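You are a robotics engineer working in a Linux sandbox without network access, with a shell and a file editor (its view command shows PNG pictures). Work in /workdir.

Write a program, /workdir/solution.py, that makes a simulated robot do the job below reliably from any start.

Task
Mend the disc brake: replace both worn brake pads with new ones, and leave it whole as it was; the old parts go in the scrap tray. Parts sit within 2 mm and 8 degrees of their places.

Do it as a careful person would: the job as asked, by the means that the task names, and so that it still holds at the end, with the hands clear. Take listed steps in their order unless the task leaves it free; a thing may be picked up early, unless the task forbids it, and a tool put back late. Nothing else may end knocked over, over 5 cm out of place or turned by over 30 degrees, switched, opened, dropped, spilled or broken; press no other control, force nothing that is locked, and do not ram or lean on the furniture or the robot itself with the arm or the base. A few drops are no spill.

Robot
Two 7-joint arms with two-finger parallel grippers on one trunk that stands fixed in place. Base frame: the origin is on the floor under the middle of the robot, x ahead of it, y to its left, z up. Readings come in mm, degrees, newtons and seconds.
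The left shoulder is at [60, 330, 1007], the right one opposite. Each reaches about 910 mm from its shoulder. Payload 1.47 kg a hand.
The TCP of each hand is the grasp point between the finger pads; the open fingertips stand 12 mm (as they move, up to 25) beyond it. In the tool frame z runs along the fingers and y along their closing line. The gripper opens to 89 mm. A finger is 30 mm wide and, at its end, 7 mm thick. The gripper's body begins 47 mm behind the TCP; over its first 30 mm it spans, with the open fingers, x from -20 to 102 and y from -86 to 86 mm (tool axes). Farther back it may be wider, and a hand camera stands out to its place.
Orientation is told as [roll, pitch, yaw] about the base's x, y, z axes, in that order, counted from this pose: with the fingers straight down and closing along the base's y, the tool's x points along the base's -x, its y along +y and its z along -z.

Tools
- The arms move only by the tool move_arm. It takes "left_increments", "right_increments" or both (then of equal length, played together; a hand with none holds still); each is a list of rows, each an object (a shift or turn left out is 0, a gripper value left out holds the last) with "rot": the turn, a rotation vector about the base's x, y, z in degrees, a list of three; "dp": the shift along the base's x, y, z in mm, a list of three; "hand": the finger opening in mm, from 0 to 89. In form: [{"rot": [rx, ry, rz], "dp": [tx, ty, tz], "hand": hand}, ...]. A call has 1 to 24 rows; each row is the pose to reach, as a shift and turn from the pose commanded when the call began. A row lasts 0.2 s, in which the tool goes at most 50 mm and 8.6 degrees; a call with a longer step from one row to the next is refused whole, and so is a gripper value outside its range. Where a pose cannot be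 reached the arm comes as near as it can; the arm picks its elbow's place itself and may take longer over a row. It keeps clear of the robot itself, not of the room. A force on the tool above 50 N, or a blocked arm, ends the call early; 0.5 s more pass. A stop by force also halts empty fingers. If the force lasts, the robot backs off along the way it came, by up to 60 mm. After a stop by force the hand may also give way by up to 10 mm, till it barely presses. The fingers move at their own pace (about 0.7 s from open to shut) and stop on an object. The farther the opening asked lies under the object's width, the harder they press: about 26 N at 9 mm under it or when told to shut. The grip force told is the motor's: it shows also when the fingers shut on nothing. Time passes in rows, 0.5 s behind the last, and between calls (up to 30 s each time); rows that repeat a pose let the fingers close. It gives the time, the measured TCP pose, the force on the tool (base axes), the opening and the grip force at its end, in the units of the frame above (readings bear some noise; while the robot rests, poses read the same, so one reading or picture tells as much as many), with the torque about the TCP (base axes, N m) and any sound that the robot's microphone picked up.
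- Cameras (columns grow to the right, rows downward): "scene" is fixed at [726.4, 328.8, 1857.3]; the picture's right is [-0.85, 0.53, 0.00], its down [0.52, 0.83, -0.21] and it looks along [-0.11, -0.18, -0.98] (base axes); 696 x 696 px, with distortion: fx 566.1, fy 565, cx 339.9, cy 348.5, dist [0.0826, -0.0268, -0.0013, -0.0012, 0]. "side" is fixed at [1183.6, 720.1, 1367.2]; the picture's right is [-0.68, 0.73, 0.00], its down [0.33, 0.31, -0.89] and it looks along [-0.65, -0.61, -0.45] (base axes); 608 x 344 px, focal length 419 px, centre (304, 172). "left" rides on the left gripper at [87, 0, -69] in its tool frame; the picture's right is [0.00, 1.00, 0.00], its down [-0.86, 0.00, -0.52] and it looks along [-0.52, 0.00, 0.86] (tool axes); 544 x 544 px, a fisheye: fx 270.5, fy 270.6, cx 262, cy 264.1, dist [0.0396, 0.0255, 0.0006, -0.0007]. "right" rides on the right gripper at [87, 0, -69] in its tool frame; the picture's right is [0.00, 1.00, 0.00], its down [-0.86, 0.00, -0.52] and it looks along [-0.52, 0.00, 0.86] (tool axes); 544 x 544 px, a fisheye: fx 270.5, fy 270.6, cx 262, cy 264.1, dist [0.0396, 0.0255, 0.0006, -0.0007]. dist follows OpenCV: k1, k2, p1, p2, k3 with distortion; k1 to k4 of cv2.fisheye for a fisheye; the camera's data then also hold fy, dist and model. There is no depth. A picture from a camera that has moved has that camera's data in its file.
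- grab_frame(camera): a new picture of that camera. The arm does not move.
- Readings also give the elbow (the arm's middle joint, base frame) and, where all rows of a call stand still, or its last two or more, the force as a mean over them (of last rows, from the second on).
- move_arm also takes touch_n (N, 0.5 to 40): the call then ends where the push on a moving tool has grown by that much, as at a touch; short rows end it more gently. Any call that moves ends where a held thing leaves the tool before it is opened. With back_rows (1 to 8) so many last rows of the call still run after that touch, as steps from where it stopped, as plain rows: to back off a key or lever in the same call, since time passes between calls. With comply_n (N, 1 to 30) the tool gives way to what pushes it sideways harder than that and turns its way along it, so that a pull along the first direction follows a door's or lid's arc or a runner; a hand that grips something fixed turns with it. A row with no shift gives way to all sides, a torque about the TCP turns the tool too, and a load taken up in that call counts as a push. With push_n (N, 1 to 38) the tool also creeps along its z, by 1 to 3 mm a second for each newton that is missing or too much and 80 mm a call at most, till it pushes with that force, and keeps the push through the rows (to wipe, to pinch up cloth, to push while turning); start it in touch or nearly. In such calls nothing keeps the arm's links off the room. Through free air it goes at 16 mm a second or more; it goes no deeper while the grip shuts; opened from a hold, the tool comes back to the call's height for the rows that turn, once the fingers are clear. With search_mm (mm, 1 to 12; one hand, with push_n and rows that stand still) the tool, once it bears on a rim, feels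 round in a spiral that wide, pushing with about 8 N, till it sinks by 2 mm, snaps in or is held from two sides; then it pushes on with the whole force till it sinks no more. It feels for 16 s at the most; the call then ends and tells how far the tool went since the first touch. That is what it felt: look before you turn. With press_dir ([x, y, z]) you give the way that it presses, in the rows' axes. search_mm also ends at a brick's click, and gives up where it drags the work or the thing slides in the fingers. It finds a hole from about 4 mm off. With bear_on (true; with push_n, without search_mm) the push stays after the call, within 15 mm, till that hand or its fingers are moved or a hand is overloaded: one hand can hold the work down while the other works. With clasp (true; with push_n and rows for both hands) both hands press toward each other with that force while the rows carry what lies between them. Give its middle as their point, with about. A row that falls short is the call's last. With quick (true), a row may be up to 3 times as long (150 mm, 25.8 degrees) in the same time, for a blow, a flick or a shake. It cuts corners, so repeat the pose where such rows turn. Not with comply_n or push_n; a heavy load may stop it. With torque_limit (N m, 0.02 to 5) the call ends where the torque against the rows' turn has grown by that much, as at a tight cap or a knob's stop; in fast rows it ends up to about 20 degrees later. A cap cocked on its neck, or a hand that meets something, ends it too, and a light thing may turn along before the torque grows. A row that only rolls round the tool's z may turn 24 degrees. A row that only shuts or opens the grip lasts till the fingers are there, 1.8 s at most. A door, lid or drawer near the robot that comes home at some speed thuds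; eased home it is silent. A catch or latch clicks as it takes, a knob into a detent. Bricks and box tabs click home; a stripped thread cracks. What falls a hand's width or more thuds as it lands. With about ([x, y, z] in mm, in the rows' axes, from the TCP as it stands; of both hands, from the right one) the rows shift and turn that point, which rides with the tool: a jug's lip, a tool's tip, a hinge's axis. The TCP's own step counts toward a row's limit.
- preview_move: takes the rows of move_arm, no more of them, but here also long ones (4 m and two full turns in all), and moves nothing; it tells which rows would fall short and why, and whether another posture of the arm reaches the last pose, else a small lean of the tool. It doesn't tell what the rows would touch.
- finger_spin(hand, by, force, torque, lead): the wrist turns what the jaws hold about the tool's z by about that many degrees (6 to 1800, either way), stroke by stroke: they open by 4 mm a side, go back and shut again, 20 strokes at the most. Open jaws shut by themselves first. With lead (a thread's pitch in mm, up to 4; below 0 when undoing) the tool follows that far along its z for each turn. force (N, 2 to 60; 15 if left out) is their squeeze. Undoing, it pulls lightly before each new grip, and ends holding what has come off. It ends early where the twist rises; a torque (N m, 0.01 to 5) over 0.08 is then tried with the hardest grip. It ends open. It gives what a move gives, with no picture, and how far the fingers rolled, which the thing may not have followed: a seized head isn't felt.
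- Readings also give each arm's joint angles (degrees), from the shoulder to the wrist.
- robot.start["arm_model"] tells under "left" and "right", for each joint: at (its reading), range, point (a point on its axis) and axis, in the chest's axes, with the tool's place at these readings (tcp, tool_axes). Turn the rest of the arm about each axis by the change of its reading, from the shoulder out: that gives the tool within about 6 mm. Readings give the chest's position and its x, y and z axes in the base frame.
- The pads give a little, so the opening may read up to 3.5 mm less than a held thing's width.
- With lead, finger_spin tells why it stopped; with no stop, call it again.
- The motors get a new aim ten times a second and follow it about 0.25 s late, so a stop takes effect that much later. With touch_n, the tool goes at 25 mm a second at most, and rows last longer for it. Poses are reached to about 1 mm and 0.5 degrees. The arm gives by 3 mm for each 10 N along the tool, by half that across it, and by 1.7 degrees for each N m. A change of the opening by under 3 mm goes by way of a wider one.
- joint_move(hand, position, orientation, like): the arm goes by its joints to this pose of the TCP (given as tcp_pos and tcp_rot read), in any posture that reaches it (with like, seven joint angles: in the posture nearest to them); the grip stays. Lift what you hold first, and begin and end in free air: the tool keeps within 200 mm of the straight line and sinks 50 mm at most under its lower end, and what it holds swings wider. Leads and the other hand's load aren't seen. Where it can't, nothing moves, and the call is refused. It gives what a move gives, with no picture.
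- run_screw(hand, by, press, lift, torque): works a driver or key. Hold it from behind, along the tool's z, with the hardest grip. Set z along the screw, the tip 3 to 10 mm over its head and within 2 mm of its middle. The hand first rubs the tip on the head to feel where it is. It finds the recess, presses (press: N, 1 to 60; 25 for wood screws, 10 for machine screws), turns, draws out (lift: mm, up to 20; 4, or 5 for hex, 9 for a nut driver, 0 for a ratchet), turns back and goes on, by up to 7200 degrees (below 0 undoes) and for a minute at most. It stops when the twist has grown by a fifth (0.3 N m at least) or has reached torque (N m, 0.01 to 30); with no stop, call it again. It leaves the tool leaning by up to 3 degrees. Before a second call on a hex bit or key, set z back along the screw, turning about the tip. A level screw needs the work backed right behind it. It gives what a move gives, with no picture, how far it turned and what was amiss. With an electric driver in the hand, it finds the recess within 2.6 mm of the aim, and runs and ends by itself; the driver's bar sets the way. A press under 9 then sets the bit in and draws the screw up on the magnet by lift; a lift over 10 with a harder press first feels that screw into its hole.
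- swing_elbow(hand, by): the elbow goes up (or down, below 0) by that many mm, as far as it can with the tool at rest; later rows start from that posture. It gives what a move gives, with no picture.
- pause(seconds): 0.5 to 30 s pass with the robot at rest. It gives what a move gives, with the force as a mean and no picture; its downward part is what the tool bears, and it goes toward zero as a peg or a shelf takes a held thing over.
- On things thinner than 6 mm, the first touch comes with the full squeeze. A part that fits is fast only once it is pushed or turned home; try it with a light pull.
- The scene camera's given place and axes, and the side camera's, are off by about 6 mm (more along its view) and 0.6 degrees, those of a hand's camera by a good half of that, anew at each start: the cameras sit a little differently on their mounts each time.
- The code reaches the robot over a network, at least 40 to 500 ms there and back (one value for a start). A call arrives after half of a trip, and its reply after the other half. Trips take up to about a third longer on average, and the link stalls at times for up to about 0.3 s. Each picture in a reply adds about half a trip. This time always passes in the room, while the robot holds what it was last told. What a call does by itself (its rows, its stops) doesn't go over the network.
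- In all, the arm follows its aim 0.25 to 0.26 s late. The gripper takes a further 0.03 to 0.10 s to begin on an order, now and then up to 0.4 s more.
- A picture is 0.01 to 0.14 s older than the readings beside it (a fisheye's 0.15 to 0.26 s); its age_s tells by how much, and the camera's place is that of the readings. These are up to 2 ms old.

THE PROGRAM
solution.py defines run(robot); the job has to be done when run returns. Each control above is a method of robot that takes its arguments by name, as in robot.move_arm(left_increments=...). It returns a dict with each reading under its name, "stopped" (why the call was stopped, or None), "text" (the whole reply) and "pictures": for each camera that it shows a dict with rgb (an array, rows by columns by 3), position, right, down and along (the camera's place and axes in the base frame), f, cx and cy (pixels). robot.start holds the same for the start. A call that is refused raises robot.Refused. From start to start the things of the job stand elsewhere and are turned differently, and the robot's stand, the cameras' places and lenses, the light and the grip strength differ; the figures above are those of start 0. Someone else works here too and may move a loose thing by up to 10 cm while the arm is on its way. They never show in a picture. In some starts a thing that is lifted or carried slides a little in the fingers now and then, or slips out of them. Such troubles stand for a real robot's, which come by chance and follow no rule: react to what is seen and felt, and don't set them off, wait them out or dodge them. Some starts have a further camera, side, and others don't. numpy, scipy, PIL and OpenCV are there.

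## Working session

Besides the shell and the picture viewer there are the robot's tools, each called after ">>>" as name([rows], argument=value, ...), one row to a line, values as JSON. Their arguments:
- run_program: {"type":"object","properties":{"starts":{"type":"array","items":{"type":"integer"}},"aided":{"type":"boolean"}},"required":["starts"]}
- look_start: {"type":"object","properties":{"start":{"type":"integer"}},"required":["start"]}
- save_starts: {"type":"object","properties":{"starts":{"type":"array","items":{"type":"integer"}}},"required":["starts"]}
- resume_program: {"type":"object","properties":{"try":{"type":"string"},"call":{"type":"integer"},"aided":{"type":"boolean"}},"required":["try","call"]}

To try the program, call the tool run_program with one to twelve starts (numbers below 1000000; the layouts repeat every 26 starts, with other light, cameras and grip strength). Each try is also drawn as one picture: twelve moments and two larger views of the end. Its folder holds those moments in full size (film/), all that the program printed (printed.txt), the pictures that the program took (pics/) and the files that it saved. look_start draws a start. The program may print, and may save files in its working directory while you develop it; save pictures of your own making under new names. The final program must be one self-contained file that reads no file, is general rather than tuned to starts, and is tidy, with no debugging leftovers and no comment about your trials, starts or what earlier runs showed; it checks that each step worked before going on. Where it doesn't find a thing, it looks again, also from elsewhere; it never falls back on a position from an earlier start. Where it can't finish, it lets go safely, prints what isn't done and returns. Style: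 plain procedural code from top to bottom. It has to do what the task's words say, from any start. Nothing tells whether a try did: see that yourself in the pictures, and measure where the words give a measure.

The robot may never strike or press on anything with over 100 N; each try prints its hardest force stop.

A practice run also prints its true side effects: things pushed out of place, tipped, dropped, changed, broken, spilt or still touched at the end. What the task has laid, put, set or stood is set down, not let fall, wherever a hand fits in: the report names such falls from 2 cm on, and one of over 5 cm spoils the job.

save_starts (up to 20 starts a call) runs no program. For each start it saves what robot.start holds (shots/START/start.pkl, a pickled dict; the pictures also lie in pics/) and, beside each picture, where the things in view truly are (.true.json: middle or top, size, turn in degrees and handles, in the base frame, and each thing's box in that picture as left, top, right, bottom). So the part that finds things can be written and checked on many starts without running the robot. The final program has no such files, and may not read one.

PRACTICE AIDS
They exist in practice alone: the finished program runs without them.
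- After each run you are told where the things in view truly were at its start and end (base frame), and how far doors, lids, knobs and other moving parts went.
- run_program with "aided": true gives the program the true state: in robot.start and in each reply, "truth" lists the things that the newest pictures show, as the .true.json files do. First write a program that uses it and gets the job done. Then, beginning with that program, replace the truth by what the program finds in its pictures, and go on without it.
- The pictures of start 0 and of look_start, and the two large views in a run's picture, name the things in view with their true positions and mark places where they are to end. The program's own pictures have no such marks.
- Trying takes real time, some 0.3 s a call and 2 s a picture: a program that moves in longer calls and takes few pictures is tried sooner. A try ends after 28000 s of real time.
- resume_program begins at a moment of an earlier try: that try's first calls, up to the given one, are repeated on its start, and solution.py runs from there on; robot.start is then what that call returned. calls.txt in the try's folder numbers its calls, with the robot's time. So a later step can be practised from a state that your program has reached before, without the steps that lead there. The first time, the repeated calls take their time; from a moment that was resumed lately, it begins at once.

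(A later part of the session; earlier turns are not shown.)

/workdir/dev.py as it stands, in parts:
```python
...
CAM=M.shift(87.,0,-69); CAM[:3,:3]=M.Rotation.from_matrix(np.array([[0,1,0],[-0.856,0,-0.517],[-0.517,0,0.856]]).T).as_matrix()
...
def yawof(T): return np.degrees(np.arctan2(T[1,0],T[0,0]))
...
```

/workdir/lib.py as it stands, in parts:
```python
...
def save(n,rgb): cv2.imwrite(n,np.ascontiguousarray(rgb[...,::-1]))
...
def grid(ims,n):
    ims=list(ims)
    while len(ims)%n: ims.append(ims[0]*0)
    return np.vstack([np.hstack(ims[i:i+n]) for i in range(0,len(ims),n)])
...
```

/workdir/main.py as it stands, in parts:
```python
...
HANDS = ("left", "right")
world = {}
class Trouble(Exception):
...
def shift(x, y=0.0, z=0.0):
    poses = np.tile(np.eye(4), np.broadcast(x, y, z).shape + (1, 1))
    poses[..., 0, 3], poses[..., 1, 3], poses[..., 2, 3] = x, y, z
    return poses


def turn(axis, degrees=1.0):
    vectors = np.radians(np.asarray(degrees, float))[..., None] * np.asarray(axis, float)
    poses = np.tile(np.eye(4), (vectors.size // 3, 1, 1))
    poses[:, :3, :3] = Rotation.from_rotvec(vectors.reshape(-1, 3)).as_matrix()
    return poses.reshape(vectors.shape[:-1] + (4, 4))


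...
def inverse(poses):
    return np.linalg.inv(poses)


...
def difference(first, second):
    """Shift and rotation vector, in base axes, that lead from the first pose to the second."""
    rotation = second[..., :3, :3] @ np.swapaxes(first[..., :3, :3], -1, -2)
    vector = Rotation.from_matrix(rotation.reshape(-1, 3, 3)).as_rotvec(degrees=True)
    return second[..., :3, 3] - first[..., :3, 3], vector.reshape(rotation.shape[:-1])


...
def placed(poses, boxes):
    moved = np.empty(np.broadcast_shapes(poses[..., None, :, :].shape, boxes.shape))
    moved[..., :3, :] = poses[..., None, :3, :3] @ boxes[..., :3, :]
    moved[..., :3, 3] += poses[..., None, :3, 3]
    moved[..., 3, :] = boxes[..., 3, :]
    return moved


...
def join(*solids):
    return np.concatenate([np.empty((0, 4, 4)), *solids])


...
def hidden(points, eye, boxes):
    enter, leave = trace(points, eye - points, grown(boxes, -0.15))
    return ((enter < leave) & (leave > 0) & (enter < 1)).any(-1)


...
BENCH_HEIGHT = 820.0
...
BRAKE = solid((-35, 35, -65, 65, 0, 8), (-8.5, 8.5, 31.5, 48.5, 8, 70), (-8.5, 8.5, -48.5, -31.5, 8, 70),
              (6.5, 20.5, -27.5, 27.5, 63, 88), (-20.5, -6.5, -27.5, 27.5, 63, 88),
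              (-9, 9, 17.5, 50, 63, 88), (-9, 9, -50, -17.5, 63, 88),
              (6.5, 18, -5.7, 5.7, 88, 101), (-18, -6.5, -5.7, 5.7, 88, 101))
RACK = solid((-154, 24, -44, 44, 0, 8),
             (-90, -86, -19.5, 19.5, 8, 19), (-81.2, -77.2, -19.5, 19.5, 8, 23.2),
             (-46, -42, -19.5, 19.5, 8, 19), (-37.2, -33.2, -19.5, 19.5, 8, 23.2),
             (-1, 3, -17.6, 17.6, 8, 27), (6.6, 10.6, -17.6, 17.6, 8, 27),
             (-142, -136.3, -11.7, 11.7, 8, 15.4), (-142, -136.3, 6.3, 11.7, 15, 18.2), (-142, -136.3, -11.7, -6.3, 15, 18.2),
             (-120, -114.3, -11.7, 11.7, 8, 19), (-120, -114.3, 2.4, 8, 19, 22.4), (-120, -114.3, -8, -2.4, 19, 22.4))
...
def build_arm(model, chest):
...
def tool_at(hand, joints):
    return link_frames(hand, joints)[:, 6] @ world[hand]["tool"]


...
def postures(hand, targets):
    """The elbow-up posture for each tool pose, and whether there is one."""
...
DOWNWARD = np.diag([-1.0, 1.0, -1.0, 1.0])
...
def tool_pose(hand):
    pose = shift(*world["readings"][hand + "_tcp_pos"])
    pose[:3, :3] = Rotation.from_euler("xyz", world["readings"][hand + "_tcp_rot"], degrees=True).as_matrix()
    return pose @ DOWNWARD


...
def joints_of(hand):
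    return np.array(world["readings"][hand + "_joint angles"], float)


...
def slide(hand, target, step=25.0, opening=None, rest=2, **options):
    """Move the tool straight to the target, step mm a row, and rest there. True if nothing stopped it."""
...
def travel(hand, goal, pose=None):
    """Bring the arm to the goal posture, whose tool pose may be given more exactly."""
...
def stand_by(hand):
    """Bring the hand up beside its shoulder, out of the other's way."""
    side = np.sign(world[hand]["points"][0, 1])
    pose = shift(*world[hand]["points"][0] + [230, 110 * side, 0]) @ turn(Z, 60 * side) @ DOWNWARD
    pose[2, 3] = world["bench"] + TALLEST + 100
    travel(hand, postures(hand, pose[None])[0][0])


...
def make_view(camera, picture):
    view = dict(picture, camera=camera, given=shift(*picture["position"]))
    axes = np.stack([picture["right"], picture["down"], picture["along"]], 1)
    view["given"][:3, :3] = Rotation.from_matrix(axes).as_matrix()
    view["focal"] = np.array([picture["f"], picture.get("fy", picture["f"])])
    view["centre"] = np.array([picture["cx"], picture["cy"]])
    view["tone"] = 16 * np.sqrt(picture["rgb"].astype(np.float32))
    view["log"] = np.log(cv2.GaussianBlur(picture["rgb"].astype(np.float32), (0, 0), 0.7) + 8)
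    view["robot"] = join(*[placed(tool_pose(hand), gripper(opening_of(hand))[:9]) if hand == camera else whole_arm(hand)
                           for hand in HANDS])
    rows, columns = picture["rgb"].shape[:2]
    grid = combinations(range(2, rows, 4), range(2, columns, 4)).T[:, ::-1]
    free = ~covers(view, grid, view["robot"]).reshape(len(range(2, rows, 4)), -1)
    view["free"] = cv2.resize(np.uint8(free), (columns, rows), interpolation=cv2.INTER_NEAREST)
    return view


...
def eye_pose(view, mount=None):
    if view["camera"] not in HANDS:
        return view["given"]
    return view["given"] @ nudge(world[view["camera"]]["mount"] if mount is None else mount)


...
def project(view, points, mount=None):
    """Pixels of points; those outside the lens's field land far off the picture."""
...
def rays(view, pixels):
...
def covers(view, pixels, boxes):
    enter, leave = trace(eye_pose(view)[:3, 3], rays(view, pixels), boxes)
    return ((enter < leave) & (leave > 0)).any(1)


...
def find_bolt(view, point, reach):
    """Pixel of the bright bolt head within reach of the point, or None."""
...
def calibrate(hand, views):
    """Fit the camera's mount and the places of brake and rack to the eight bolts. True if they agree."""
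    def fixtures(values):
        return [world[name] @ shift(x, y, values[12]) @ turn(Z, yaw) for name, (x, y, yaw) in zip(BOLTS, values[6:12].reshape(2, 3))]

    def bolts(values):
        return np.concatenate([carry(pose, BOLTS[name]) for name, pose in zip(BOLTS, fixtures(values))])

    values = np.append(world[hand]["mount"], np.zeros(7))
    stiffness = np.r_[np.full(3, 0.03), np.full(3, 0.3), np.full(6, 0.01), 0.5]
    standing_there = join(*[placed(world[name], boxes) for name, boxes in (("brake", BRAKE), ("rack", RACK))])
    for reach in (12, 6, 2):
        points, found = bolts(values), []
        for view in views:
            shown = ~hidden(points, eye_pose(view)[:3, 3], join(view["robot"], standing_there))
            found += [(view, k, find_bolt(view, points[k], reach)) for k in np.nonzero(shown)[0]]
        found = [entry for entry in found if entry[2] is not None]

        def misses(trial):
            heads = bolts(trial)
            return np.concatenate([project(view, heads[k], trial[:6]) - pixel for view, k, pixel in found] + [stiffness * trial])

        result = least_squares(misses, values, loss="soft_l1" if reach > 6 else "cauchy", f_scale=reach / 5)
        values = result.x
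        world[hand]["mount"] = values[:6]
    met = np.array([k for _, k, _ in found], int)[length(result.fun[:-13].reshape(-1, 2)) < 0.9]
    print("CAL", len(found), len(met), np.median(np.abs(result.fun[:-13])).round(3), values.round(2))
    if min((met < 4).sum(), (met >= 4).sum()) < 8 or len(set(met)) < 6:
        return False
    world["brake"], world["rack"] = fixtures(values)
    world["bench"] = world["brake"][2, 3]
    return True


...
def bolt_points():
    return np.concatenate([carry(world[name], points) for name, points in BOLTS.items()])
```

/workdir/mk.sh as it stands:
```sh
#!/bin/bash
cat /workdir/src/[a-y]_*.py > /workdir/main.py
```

>>> run_program(starts=[0,3], aided=true)

```text
start 0: the program ran to its end; ended at 62 s after 42 calls; force stops 0; side effects: none; picture: runs/011_start0/film.png
truly, at the start (base frame, mm): pad spacer middle [550.0, 10.0, 920.0], turned -90.0 degrees; new brake pad middle [560.0, -63.0, 835.0], turned 117.0 degrees; new brake pad middle [593.0, 40.0, 833.0], turned 117.0 degrees; pad pin middle [544.0, 10.0, 915.0], turned -90.0 degrees; worn brake pad middle [560.0, 10.0, 911.0], turned -90.0 degrees; worn brake pad middle [540.0, 10.0, 911.0], turned 90.0 degrees; scrap top [427.0, 24.0, 824.0], turned 36.0 degrees; scrap tray middle [427.0, 24.0, 835.0], turned 36.0 degrees; leaflet middle [548.0, 409.0, 953.0], turned -94.0 degrees; spray bottle trigger middle [780.0, -169.0, 1000.0], turned to -0.0 degrees (shut 0.0, open 20.0); spray bottle middle [770.0, -140.0, 932.0], turned 110.0 degrees
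truly, at the end (base frame, mm): pad spacer middle [550.0, 10.0, 920.0], turned -90.0 degrees; new brake pad middle [560.0, -63.0, 835.0], turned 117.0 degrees; new brake pad middle [593.0, 40.0, 833.0], turned 117.0 degrees; pad pin middle [544.0, 10.0, 915.0], turned -90.0 degrees; worn brake pad middle [560.0, 10.0, 911.0], turned -90.0 degrees; worn brake pad middle [540.0, 10.0, 911.0], turned 90.0 degrees; scrap top [427.0, 24.0, 824.0], turned 36.0 degrees; leaflet middle [548.0, 409.0, 953.0], turned -94.0 degrees
truly, parts that move: spray bottle trigger turns from 0 (shut) to 20 (open) degrees: -0 at the start, -0 to -0 on the way, -0 at the end; sliding jaw slides from 0 (shut) to 125 (open) mm: 0 at the start, 0 to 0 on the way, 0 at the end
brake [540.61   4.74 820.  ] 1.0393685897607259
{'left': np.float64(609.4688920135898), 'right': np.float64(599.8062450302731)} right
brake [539.71   5.64 820.  ] 1.1648810209010247
tray [-110.43   18.97    0.  ] 1.1667679571088003
bottle [ 230.03 -128.91    0.  ] 0.8741057143957361
leaflet [-68.15 411.39   0.  ] 0.7608090217230322
brake [550.27   5.62 820.  ] 1.023620086891482
  return _methods._mean(a, axis=axis, dtype=dtype,
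  ret = ret.dtype.type(ret / rcount)
CAL 0 0 nan [ 0.  0.  0.  0.  0.  0.  0.  0.  0.  0.  0.  0. -0.]
False [550.27   5.62 820.  ] [   0. -125.    0.] 0.6000000000000001

start 3: the program ran to its end; ended at 54 s after 37 calls; force stops 0; side effects: none; picture: runs/011_start3/film.png
truly, at the start (base frame, mm): pad spacer middle [660.0, 50.0, 920.0], turned 180.0 degrees; new brake pad middle [530.0, -38.0, 827.0], turned 163.0 degrees; new brake pad middle [482.0, 148.0, 831.0], turned 47.0 degrees; pad pin middle [660.0, 55.0, 915.0], turned 180.0 degrees; worn brake pad middle [660.0, 40.0, 911.0], turned 180.0 degrees; worn brake pad middle [660.0, 59.0, 911.0], turned 0.0 degrees; scrap top [675.0, -48.0, 824.0], turned 98.0 degrees; spray bottle trigger middle [481.0, -181.0, 1000.0], turned to -0.0 degrees (shut 0.0, open 20.0); spray bottle middle [510.0, -170.0, 932.0], turned 20.0 degrees; parts brush middle [560.0, -310.0, 837.0], turned -170.0 degrees
truly, at the end (base frame, mm): pad spacer middle [660.0, 50.0, 920.0], turned 180.0 degrees; new brake pad middle [530.0, -38.0, 827.0], turned 163.0 degrees; new brake pad middle [482.0, 148.0, 831.0], turned 47.0 degrees; pad pin middle [660.0, 55.0, 915.0], turned 180.0 degrees; worn brake pad middle [660.0, 40.0, 911.0], turned 180.0 degrees; worn brake pad middle [660.0, 59.0, 911.0], turned 0.0 degrees; scrap top [675.0, -48.0, 824.0], turned 98.0 degrees; spray bottle trigger middle [481.0, -181.0, 1000.0], turned to -0.0 degrees (shut 0.0, open 20.0); grip paste tin middle [540.0, -470.0, 833.0], turned 180.0 degrees
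truly, parts that move: spray bottle trigger turns from 0 (shut) to 20 (open) degrees: -0 at the start, -0 to -0 on the way, -0 at the end; sliding jaw slides from 0 (shut) to 125 (open) mm: 0 at the start, 0 to 0 on the way, 0 at the end
brake [652.79  48.22 820.  ] 1.1683709778592393
{'left': np.float64(682.4323530927826), 'right': np.float64(712.8153971032064)} left
brake [656.39  48.22 820.  ] 1.3378676733082155
tray [104.83  17.63   0.  ] 1.159986036732398
bottle [ 216.69 -144.06    0.  ] 0.8540930864406099
leaflet [-84.87 355.27   0.  ] 0.9916794676377134
brake [656.93  48.2  820.  ] 1.1295793491623158
CAL 34 32 0.107 [ 0.19  3.46  0.46 -0.15  0.33 -0.05 -0.65  4.15  0.52  0.4   4.05  0.41 -0.34]
True [661.09  48.82 819.66] [  -0.09 -125.1     0.  ] -89.8775724578078
```

```bash
cd /workdir; cat >> dev.py <<'E'
import pickle, glob
def loadlog(run):
    L=pickle.load(open(glob.glob(f'/workdir/runs/{run}*/log.pkl')[0],'rb'))
    M.world.clear();M.world.update(L['world'])
    for k,vs in L.items():
        if k in('world','truth'): continue
        for v in vs: M.develop(v) if hasattr(M,'develop') else v.update(tone=16*np.sqrt(v['rgb'].astype(np.float32)),log=np.log(cv2.GaussianBlur(v['rgb'].astype(np.float32),(0,0),0.7)+8))
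    return L
E
cat > t3.py <<'E'
from dev import *
from main import *
L=loadlog('011_start0')
ims=[]
for v in L['over'][1:]+L['cal']+L['pad0'][:1]:
    im=v['rgb'].copy();im[v['free']==0]//=2
    for u in project(v,bolt_points()): cv2.circle(im,(int(u[0]),int(u[1])),3,(255,0,0),1)
    ims.append(im)
save('v/a.png',grid(ims,4))
v=L['cal'][0];print(hidden(bolt_points(),eye_pose(v)[:3,3],v['robot']),[find_bolt(v,p,12) for p in bolt_points()])
E
python3 t3.py
```

```text
[False False False False False False False False] [array([272.42, 231.77]), array([250.73, 119.08]), array([327.21, 221.32]), array([304.63, 110.5 ]), None, array([165.21, 282.83]), array([329.82, 321.3 ]), array([322.17, 256.12])]
```

View /workdir/v/a.png

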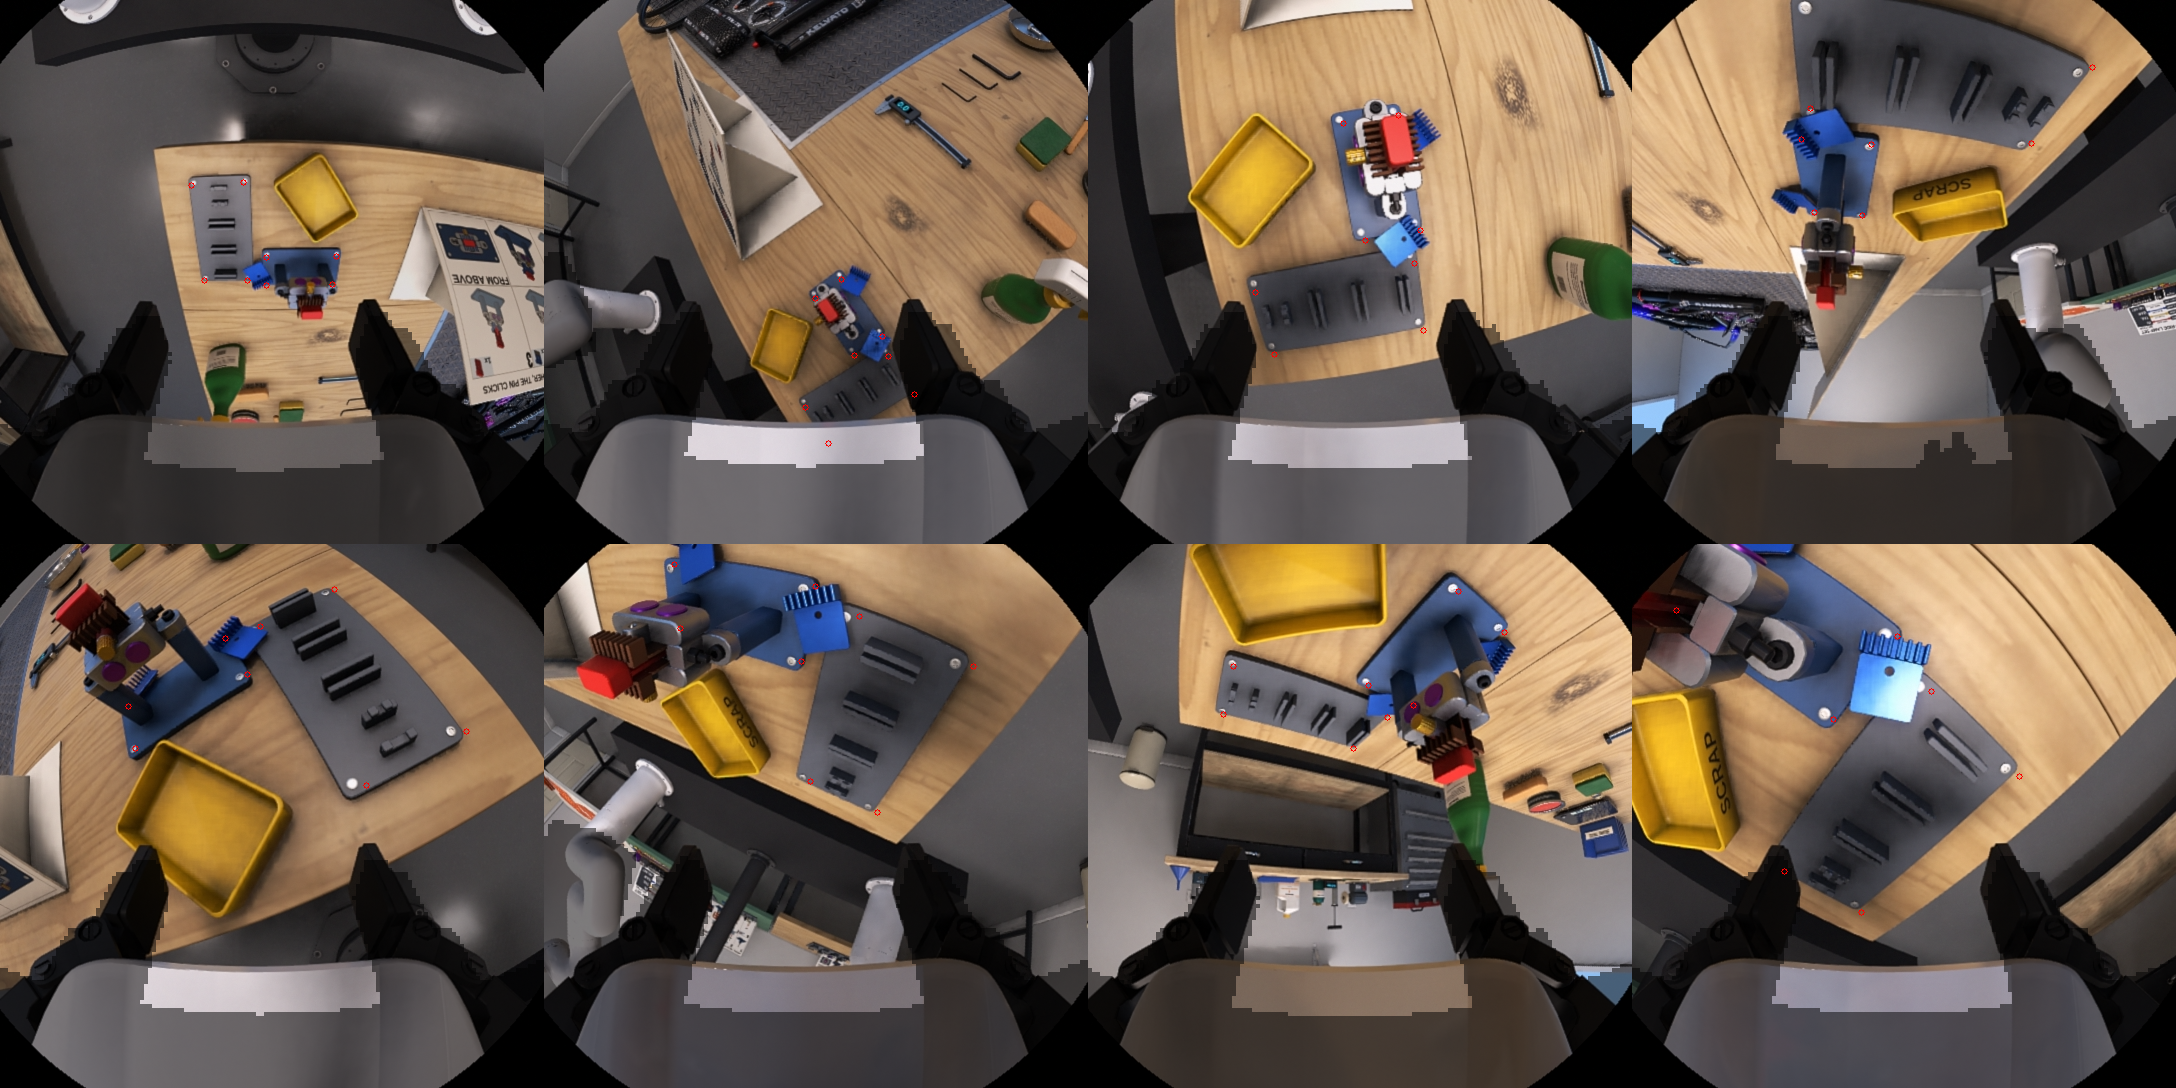

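```bash
cd /workdir; cat > t3.py <<'E'
from dev import *
from main import *
L=loadlog('011_start0')
ls=M.least_squares
def spy(f,x,**k):
    r=ls(f,x,**k);print(len(r.fun),r.nfev,r.status,r.x,'\n',r.fun);return r
M.least_squares=spy
print(calibrate('right',L['cal']))
E
python3 t3.py
```

```text
67 10 2 [ 2.44  4.8  -6.23  0.05  0.09  0.59 -0.31  3.8  -0.44 -1.38  3.15 -0.9  -0.4 ] 
 [ 0.05  0.2  -0.24  0.26  0.19  0.35 -0.02  0.85 -0.84 -0.95 -0.07 -0.48  0.38 -0.01 -0.    0.03 -0.39 -0.42 -0.56 -0.21  0.66  0.37 -0.19 -0.09 -0.23  0.2  -0.15  0.15 -0.37 -0.41  0.23 -0.56  0.07
 -0.38  0.42  0.84  0.04 -0.16 -0.03  0.07  0.99  0.38 -0.88  0.13  0.53  0.13  0.31 -0.21  0.42 -0.13 -0.61  0.15  0.26 -0.03  0.07  0.14 -0.19  0.01  0.03  0.18 -0.    0.04 -0.   -0.01  0.03 -0.01
 -0.2 ]
69 4 2 [ 2.45  4.65 -6.4  -0.01  0.07  0.61 -0.3   3.76 -0.48 -1.41  3.2  -0.89 -0.45] 
 [ 0.05  0.11 -0.19  0.2  -0.05  0.4   0.27  0.24 -0.03  0.6  -0.82 -1.11  0.02 -0.5   0.39 -0.18 -0.32 -0.37 -0.55 -0.18  0.59  0.36 -0.17 -0.11 -0.14  0.14 -0.21  0.14 -0.4  -0.38  0.12 -0.63  0.04
 -0.3   0.45  0.96  0.01 -0.14  0.02  0.36 -0.02 -0.04  0.83  0.45 -1.05  0.12  0.48  0.05  0.31 -0.22  0.39 -0.12 -0.6   0.09  0.22 -0.03  0.07  0.14 -0.19 -0.    0.02  0.18 -0.    0.04 -0.   -0.01
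  0.03 -0.01 -0.23]
13 7 1 [ 0.  0.  0.  0.  0.  0.  0.  0.  0.  0.  0.  0. -0.] 
 [ 0.  0.  0.  0.  0.  0.  0.  0.  0.  0.  0.  0. -0.]
CAL 0 0 nan [ 0.  0.  0.  0.  0.  0.  0.  0.  0.  0.  0.  0. -0.]
False
numpy/_core/fromnumeric.py:3860: RuntimeWarning: Mean of empty slice.
  return _methods._mean(a, axis=axis, dtype=dtype,
numpy/_core/_methods.py:144: RuntimeWarning: invalid value encountered in scalar divide
  ret = ret.dtype.type(ret / rcount)
```

```bash
cd /workdir; python3 - <<'E'
s=open('src/f_find.py').read()
s=s.replace('''    standing_there = join(*[placed(world[name], boxes) for name, boxes in (("brake", BRAKE), ("rack", RACK))])
''','').replace('''        points, found = bolts(values), []
''','''        points, found = bolts(values), []
        standing_there = join(*map(placed, fixtures(values), (BRAKE, RACK)))
''')
s=s.replace('''    print("CAL",''','''    world['dbg']=(found,result.fun)
    print("CAL",''')
open('src/f_find.py','w').write(s)
s=open('src/e_pictures.py').read()
s=s.replace("[:9]) if hand","[:10]) if hand")
s=s.replace('''    free = ~covers(view, grid, view["robot"]).reshape(len(range(2, rows, 4)), -1)
    view["free"] = cv2.resize(np.uint8(free), (columns, rows), interpolation=cv2.INTER_NEAREST)
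''','''    free = ~covers(view, grid, view["robot"]) & (rays(view, grid) @ view["given"][:3, 2] > 0.42)
    view["free"] = cv2.resize(np.uint8(free).reshape(len(range(2, rows, 4)), -1), (columns, rows), interpolation=cv2.INTER_NEAREST)
''')
open('src/e_pictures.py','w').write(s)
E
./mk.sh
cat > t3.py <<'E'
from dev import *
from main import *
L=loadlog('011_start0')
V=L['cal']+L['pad0']+L['pad1']
print(calibrate('right',V),world['brake'][:3,3],yawof(world['brake']),yawof(world['rack']),(inverse(world['brake'])@world['rack'])[:3,3])
found,fun=world['dbg'];ims=[]
for (v,k,p),e in zip(found,fun[:-13].reshape(-1,2)):
    i=[id(x) for x in V].index(id(v))
    im=cv2.warpAffine(v['rgb'],np.array([[8,0,80-8*p[0]],[0,8,80-8*p[1]]]),(160,160),flags=cv2.INTER_CUBIC)
    cv2.circle(im,(80,80),2,(0,255,0),-1);cv2.circle(im,(int(80+8*e[0]),int(80+8*e[1])),2,(255,0,0),-1);cv2.putText(im,f'{i} {k} {e[0]:.1f} {e[1]:.1f}',(2,14),0,.5,(255,255,0))
    ims.append(im)
save('v/a.png',grid(ims,10))
for v in V: print(v['age_s'],(inverse(v['tool'])@v['given'])[:3,3],difference(CAM,inverse(v['tool'])@v['given'])[1])
E
python3 t3.py
```

```text
CAL 42 36 0.173 [ 2.43  4.47 -6.61 -0.09  0.04  0.68 -0.27  3.63 -0.53 -1.6   3.54 -0.78 -0.29]
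True [549.96   9.25 819.71] 0.07100469684315136 -0.18320867295902918 [  -0.17 -125.09    0.  ]
0.193 [ 85.98   0.03 -68.84] [0.01 0.02 0.01]
0.209 [ 87.66   0.44 -69.13] [ 0.03 -0.07  0.07]
0.205 [ 86.91   0.48 -68.72] [-0.04 -0.04  0.08]
0.212 [ 86.79   0.84 -68.8 ] [ 0.01 -0.04 -0.  ]
0.194 [ 86.77  -0.66 -68.23] [0.02 0.09 0.01]
0.201 [ 86.29   0.8  -68.65] [ 0.05 -0.02  0.06]
0.212 [ 86.44  -0.66 -68.54] [0.   0.02 0.08]
0.224 [ 86.28   0.17 -68.8 ] [ 0.   -0.01 -0.01]
0.22 [ 87.49   0.49 -68.98] [ 0.08 -0.07  0.08]
```

View /workdir/v/a.png

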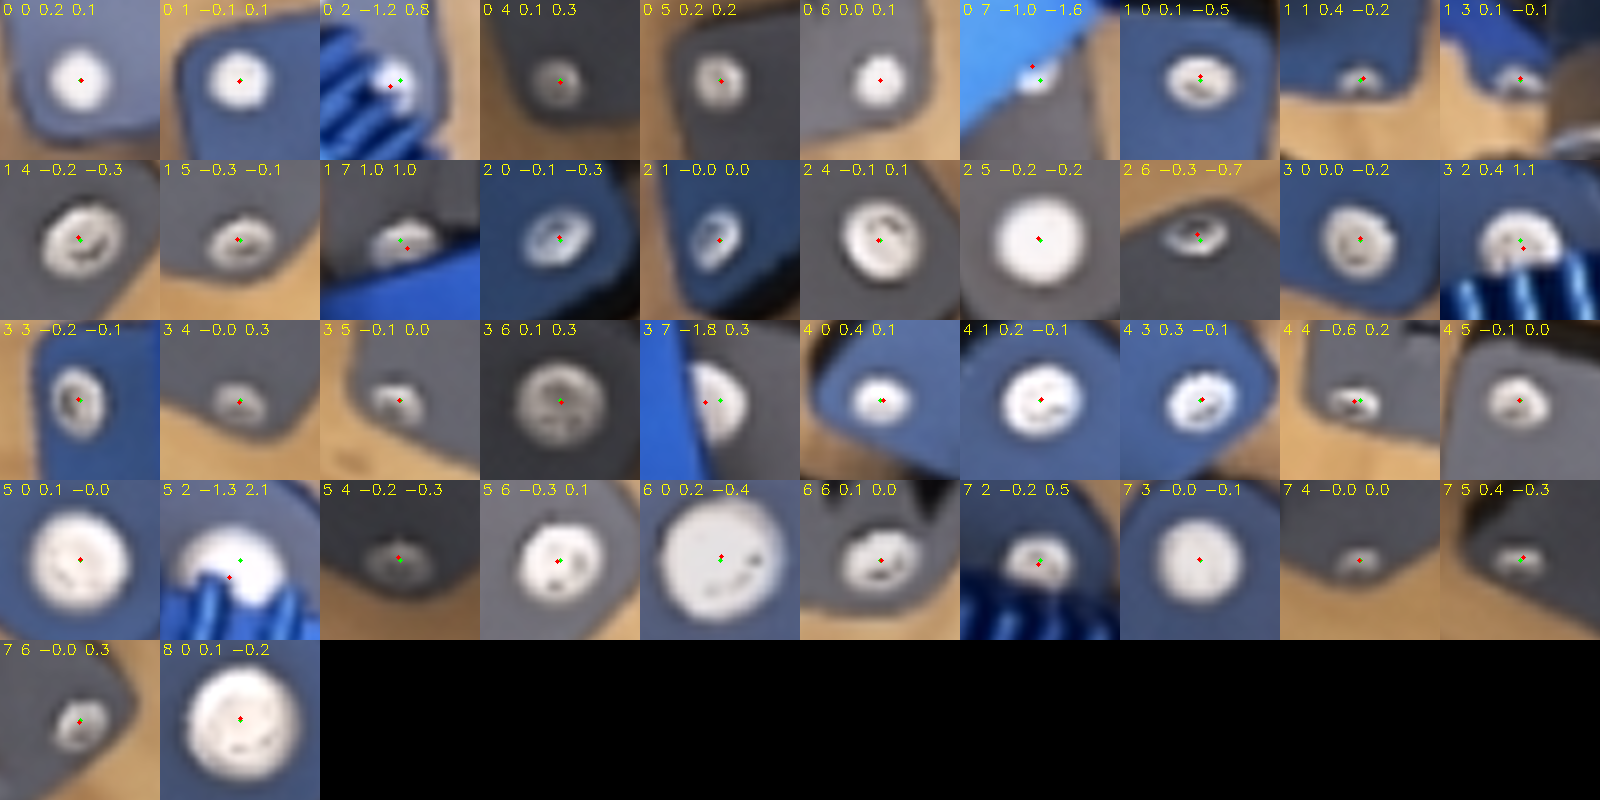

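```bash
cd /workdir; cat > tail_base.py <<'E'


import pickle, time
np.set_printoptions(precision=2,suppress=True,linewidth=200)
CAM=shift(87.,0,-69); CAM[:3,:3]=Rotation.from_matrix(np.array([[0,1,0],[-0.856,0,-0.517],[-0.517,0,0.856]]).T).as_matrix()
def boot(robot):
    st=robot.start
    world.update(robot=robot,readings=st,bench=BENCH_HEIGHT,surveyed=False,parts={},held=[])
    chest=shift(*st['chest position']);chest[:3,:3]=Rotation.from_matrix(np.array(st['chest axes']).T).as_matrix();world['chest']=chest
    for h in HANDS:
        world[h]=build_arm(st['arm_model'][h],chest);world[h]['aim']=tool_pose(h)
E
cat main.py tail_base.py > solution.py; cat >> solution.py <<'E'
def run(robot):
    boot(robot);h='right';stand_by('left')
    def rep(tag,pic=True):
        a=world[h]['aim'][:3,3]
        s=f"{tag} t={world['readings']['t']:.1f} tcp {tool_pose(h)[:3,3]-a} fk {tool_at(h,joints_of(h)[None])[0,:3,3]-a}"
        if pic:
            r=robot.grab_frame(camera=h);v=make_view(h,r['pictures'][h]);s+=f" cam {(v['given']@inverse(CAM))[:3,3]-a} {list(r.keys())[:6]}"
        print(s)
    for p,y in (([450,-100,1100],-20),([500,-50,1080],-60),([420,-150,1120],-120)):
        T=shift(*p)@turn(Z,y)@DOWNWARD
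        world['surveyed']=True
        travel(h,postures(h,T[None])[0][0],T);rep('jm',False)
        for i in range(3): world['readings']=robot.pause(seconds=0.5);rep(' pause')
        slide(h,shift(0,0,-30)@T,step=10);rep('slide',False)
        for i in range(2): world['readings']=robot.pause(seconds=0.5);rep(' pause')
        slide(h,shift(0,0,-32)@T,step=1);rep('slide',False)
        for i in range(1): world['readings']=robot.pause(seconds=0.5);rep(' pause')
E
```

```text
(no output)
```

>>> run_program(starts=[0], aided=true)

```text
start 0: the program ran to its end; ended at 41 s after 46 calls; force stops 0; side effects: none; picture: runs/012_start0/film.png
truly, at the start (base frame, mm): pad spacer middle [550.0, 10.0, 920.0], turned -90.0 degrees; new brake pad middle [560.0, -63.0, 835.0], turned 117.0 degrees; new brake pad middle [593.0, 40.0, 833.0], turned 117.0 degrees; pad pin middle [544.0, 10.0, 915.0], turned -90.0 degrees; worn brake pad middle [560.0, 10.0, 911.0], turned -90.0 degrees; worn brake pad middle [540.0, 10.0, 911.0], turned 90.0 degrees; scrap top [427.0, 24.0, 824.0], turned 36.0 degrees; scrap tray middle [427.0, 24.0, 835.0], turned 36.0 degrees; leaflet middle [548.0, 409.0, 953.0], turned -94.0 degrees; spray bottle trigger middle [780.0, -169.0, 1000.0], turned to -0.0 degrees (shut 0.0, open 20.0); spray bottle middle [770.0, -140.0, 932.0], turned 110.0 degrees
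truly, at the end (base frame, mm): pad spacer middle [550.0, 10.0, 920.0], turned -90.0 degrees; new brake pad middle [560.0, -63.0, 835.0], turned 117.0 degrees; new brake pad middle [593.0, 40.0, 833.0], turned 117.0 degrees; pad pin middle [544.0, 10.0, 915.0], turned -90.0 degrees; worn brake pad middle [560.0, 10.0, 911.0], turned -90.0 degrees; worn brake pad middle [540.0, 10.0, 911.0], turned 90.0 degrees; scrap top [427.0, 24.0, 824.0], turned 36.0 degrees; scrap tray middle [427.0, 24.0, 835.0], turned 36.0 degrees; spray bottle trigger middle [780.0, -169.0, 1000.0], turned to -0.0 degrees (shut 0.0, open 20.0); leaflet middle [548.0, 409.0, 953.0], turned -94.0 degrees; spray bottle middle [770.0, -140.0, 932.0], turned 110.0 degrees
truly, parts that move: spray bottle trigger turns from 0 (shut) to 20 (open) degrees: -0 at the start, -0 to -0 on the way, -0 at the end
 fk [ 1.   -0.49 -0.34] cam [ 0.46 -0.55 -0.69] ['stopped', 'text', 'taken', 'truth', 'pictures']
slide t=9.5 tcp [-0.3 -0.5  0.4] fk [ 0.03 -1.06 -0.12]
 pause t=10.6 tcp [-0.3 -0.5  0.5] fk [ 0.03 -1.06 -0.12] cam [-0.05 -1.13  0.1 ] ['stopped', 'text', 'taken', 'truth', 'pictures']
 pause t=12.0 tcp [-0.3 -0.5  0.5] fk [ 0.03 -1.06 -0.12] cam [-0.04 -1.12  0.1 ] ['stopped', 'text', 'taken', 'truth', 'pictures']
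slide t=13.7 tcp [-0.3 -0.4  0.4] fk [ 0.08 -1.03  0.04]
 pause t=14.8 tcp [-0.3 -0.4  0.4] fk [ 0.08 -1.03  0.04] cam [ 0.04 -1.24  0.09] ['stopped', 'text', 'taken', 'truth', 'pictures']
jm t=16.8 tcp [ 0.3  0.4 -0.4] fk [ 0.65  0.5  -0.1 ]
 pause t=17.9 tcp [ 0.1  0.2 -0.3] fk [ 0.41 -0.73 -0.67] cam [ 0.16 -0.62 -0.85] ['stopped', 'text', 'taken', 'truth', 'pictures']
 pause t=19.3 tcp [ 0.1  0.2 -0.3] fk [ 0.41 -0.73 -0.67] cam [ 0.16 -0.63 -0.84] ['stopped', 'text', 'taken', 'truth', 'pictures']
 pause t=20.7 tcp [ 0.1  0.2 -0.3] fk [ 0.41 -0.73 -0.67] cam [ 0.16 -0.63 -0.85] ['stopped', 'text', 'taken', 'truth', 'pictures']
slide t=22.5 tcp [-0.3 -0.6  0.5] fk [-0.1  -0.91  0.51]
 pause t=23.7 tcp [-0.3 -0.6  0.5] fk [-0.1  -0.91  0.51] cam [-0.52 -1.64  0.08] ['stopped', 'text', 'taken', 'truth', 'pictures']
 pause t=25.1 tcp [-0.3 -0.6  0.5] fk [-0.1  -0.91  0.51] cam [-0.52 -1.64  0.08] ['stopped', 'text', 'taken', 'truth', 'pictures']
slide t=26.7 tcp [ 0.1  0.3 -0.1] fk [ 0.3   0.4  -0.27]
 pause t=27.9 tcp [ 0.1  0.3 -0.1] fk [0.24 0.36 0.65] cam [ 0.06 -0.74 -0.44] ['stopped', 'text', 'taken', 'truth', 'pictures']
jm t=30.1 tcp [-0.2  0.2  0. ] fk [-0.19  0.62  0.44]
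 pause t=31.2 tcp [0.2 0.1 0.4] fk [0.21 0.01 0.34] cam [-0.26 -0.74 -0.07] ['stopped', 'text', 'taken', 'truth', 'pictures']
 pause t=32.6 tcp [0.1 0.1 0.5] fk [0.21 0.01 0.34] cam [-0.35 -0.74  0.02] ['stopped', 'text', 'taken', 'truth', 'pictures']
 pause t=34.0 tcp [0.1 0.1 0.5] fk [0.21 0.01 0.34] cam [-0.35 -0.74 -0.07] ['stopped', 'text', 'taken', 'truth', 'pictures']
slide t=35.8 tcp [ 0.1  0.1 -1.1] fk [-0.05 -0.08 -1.65]
 pause t=37.0 tcp [ 0.1  0.1 -1. ] fk [ 0.28  0.08 -0.91] cam [-0.16 -0.63 -1.48] ['stopped', 'text', 'taken', 'truth', 'pictures']
 pause t=38.4 tcp [ 0.1  0.1 -1. ] fk [ 0.28  0.08 -0.91] cam [-0.16 -0.63 -1.48] ['stopped', 'text', 'taken', 'truth', 'pictures']
slide t=40.0 tcp [-0.1  0.1  0. ] fk [0.25 0.07 0.57]
 pause t=41.2 tcp [-0.1  0.1  0. ] fk [0.25 0.07 0.57] cam [-0.27 -0.72 -0.68] ['stopped', 'text', 'taken', 'truth', 'pictures']
```

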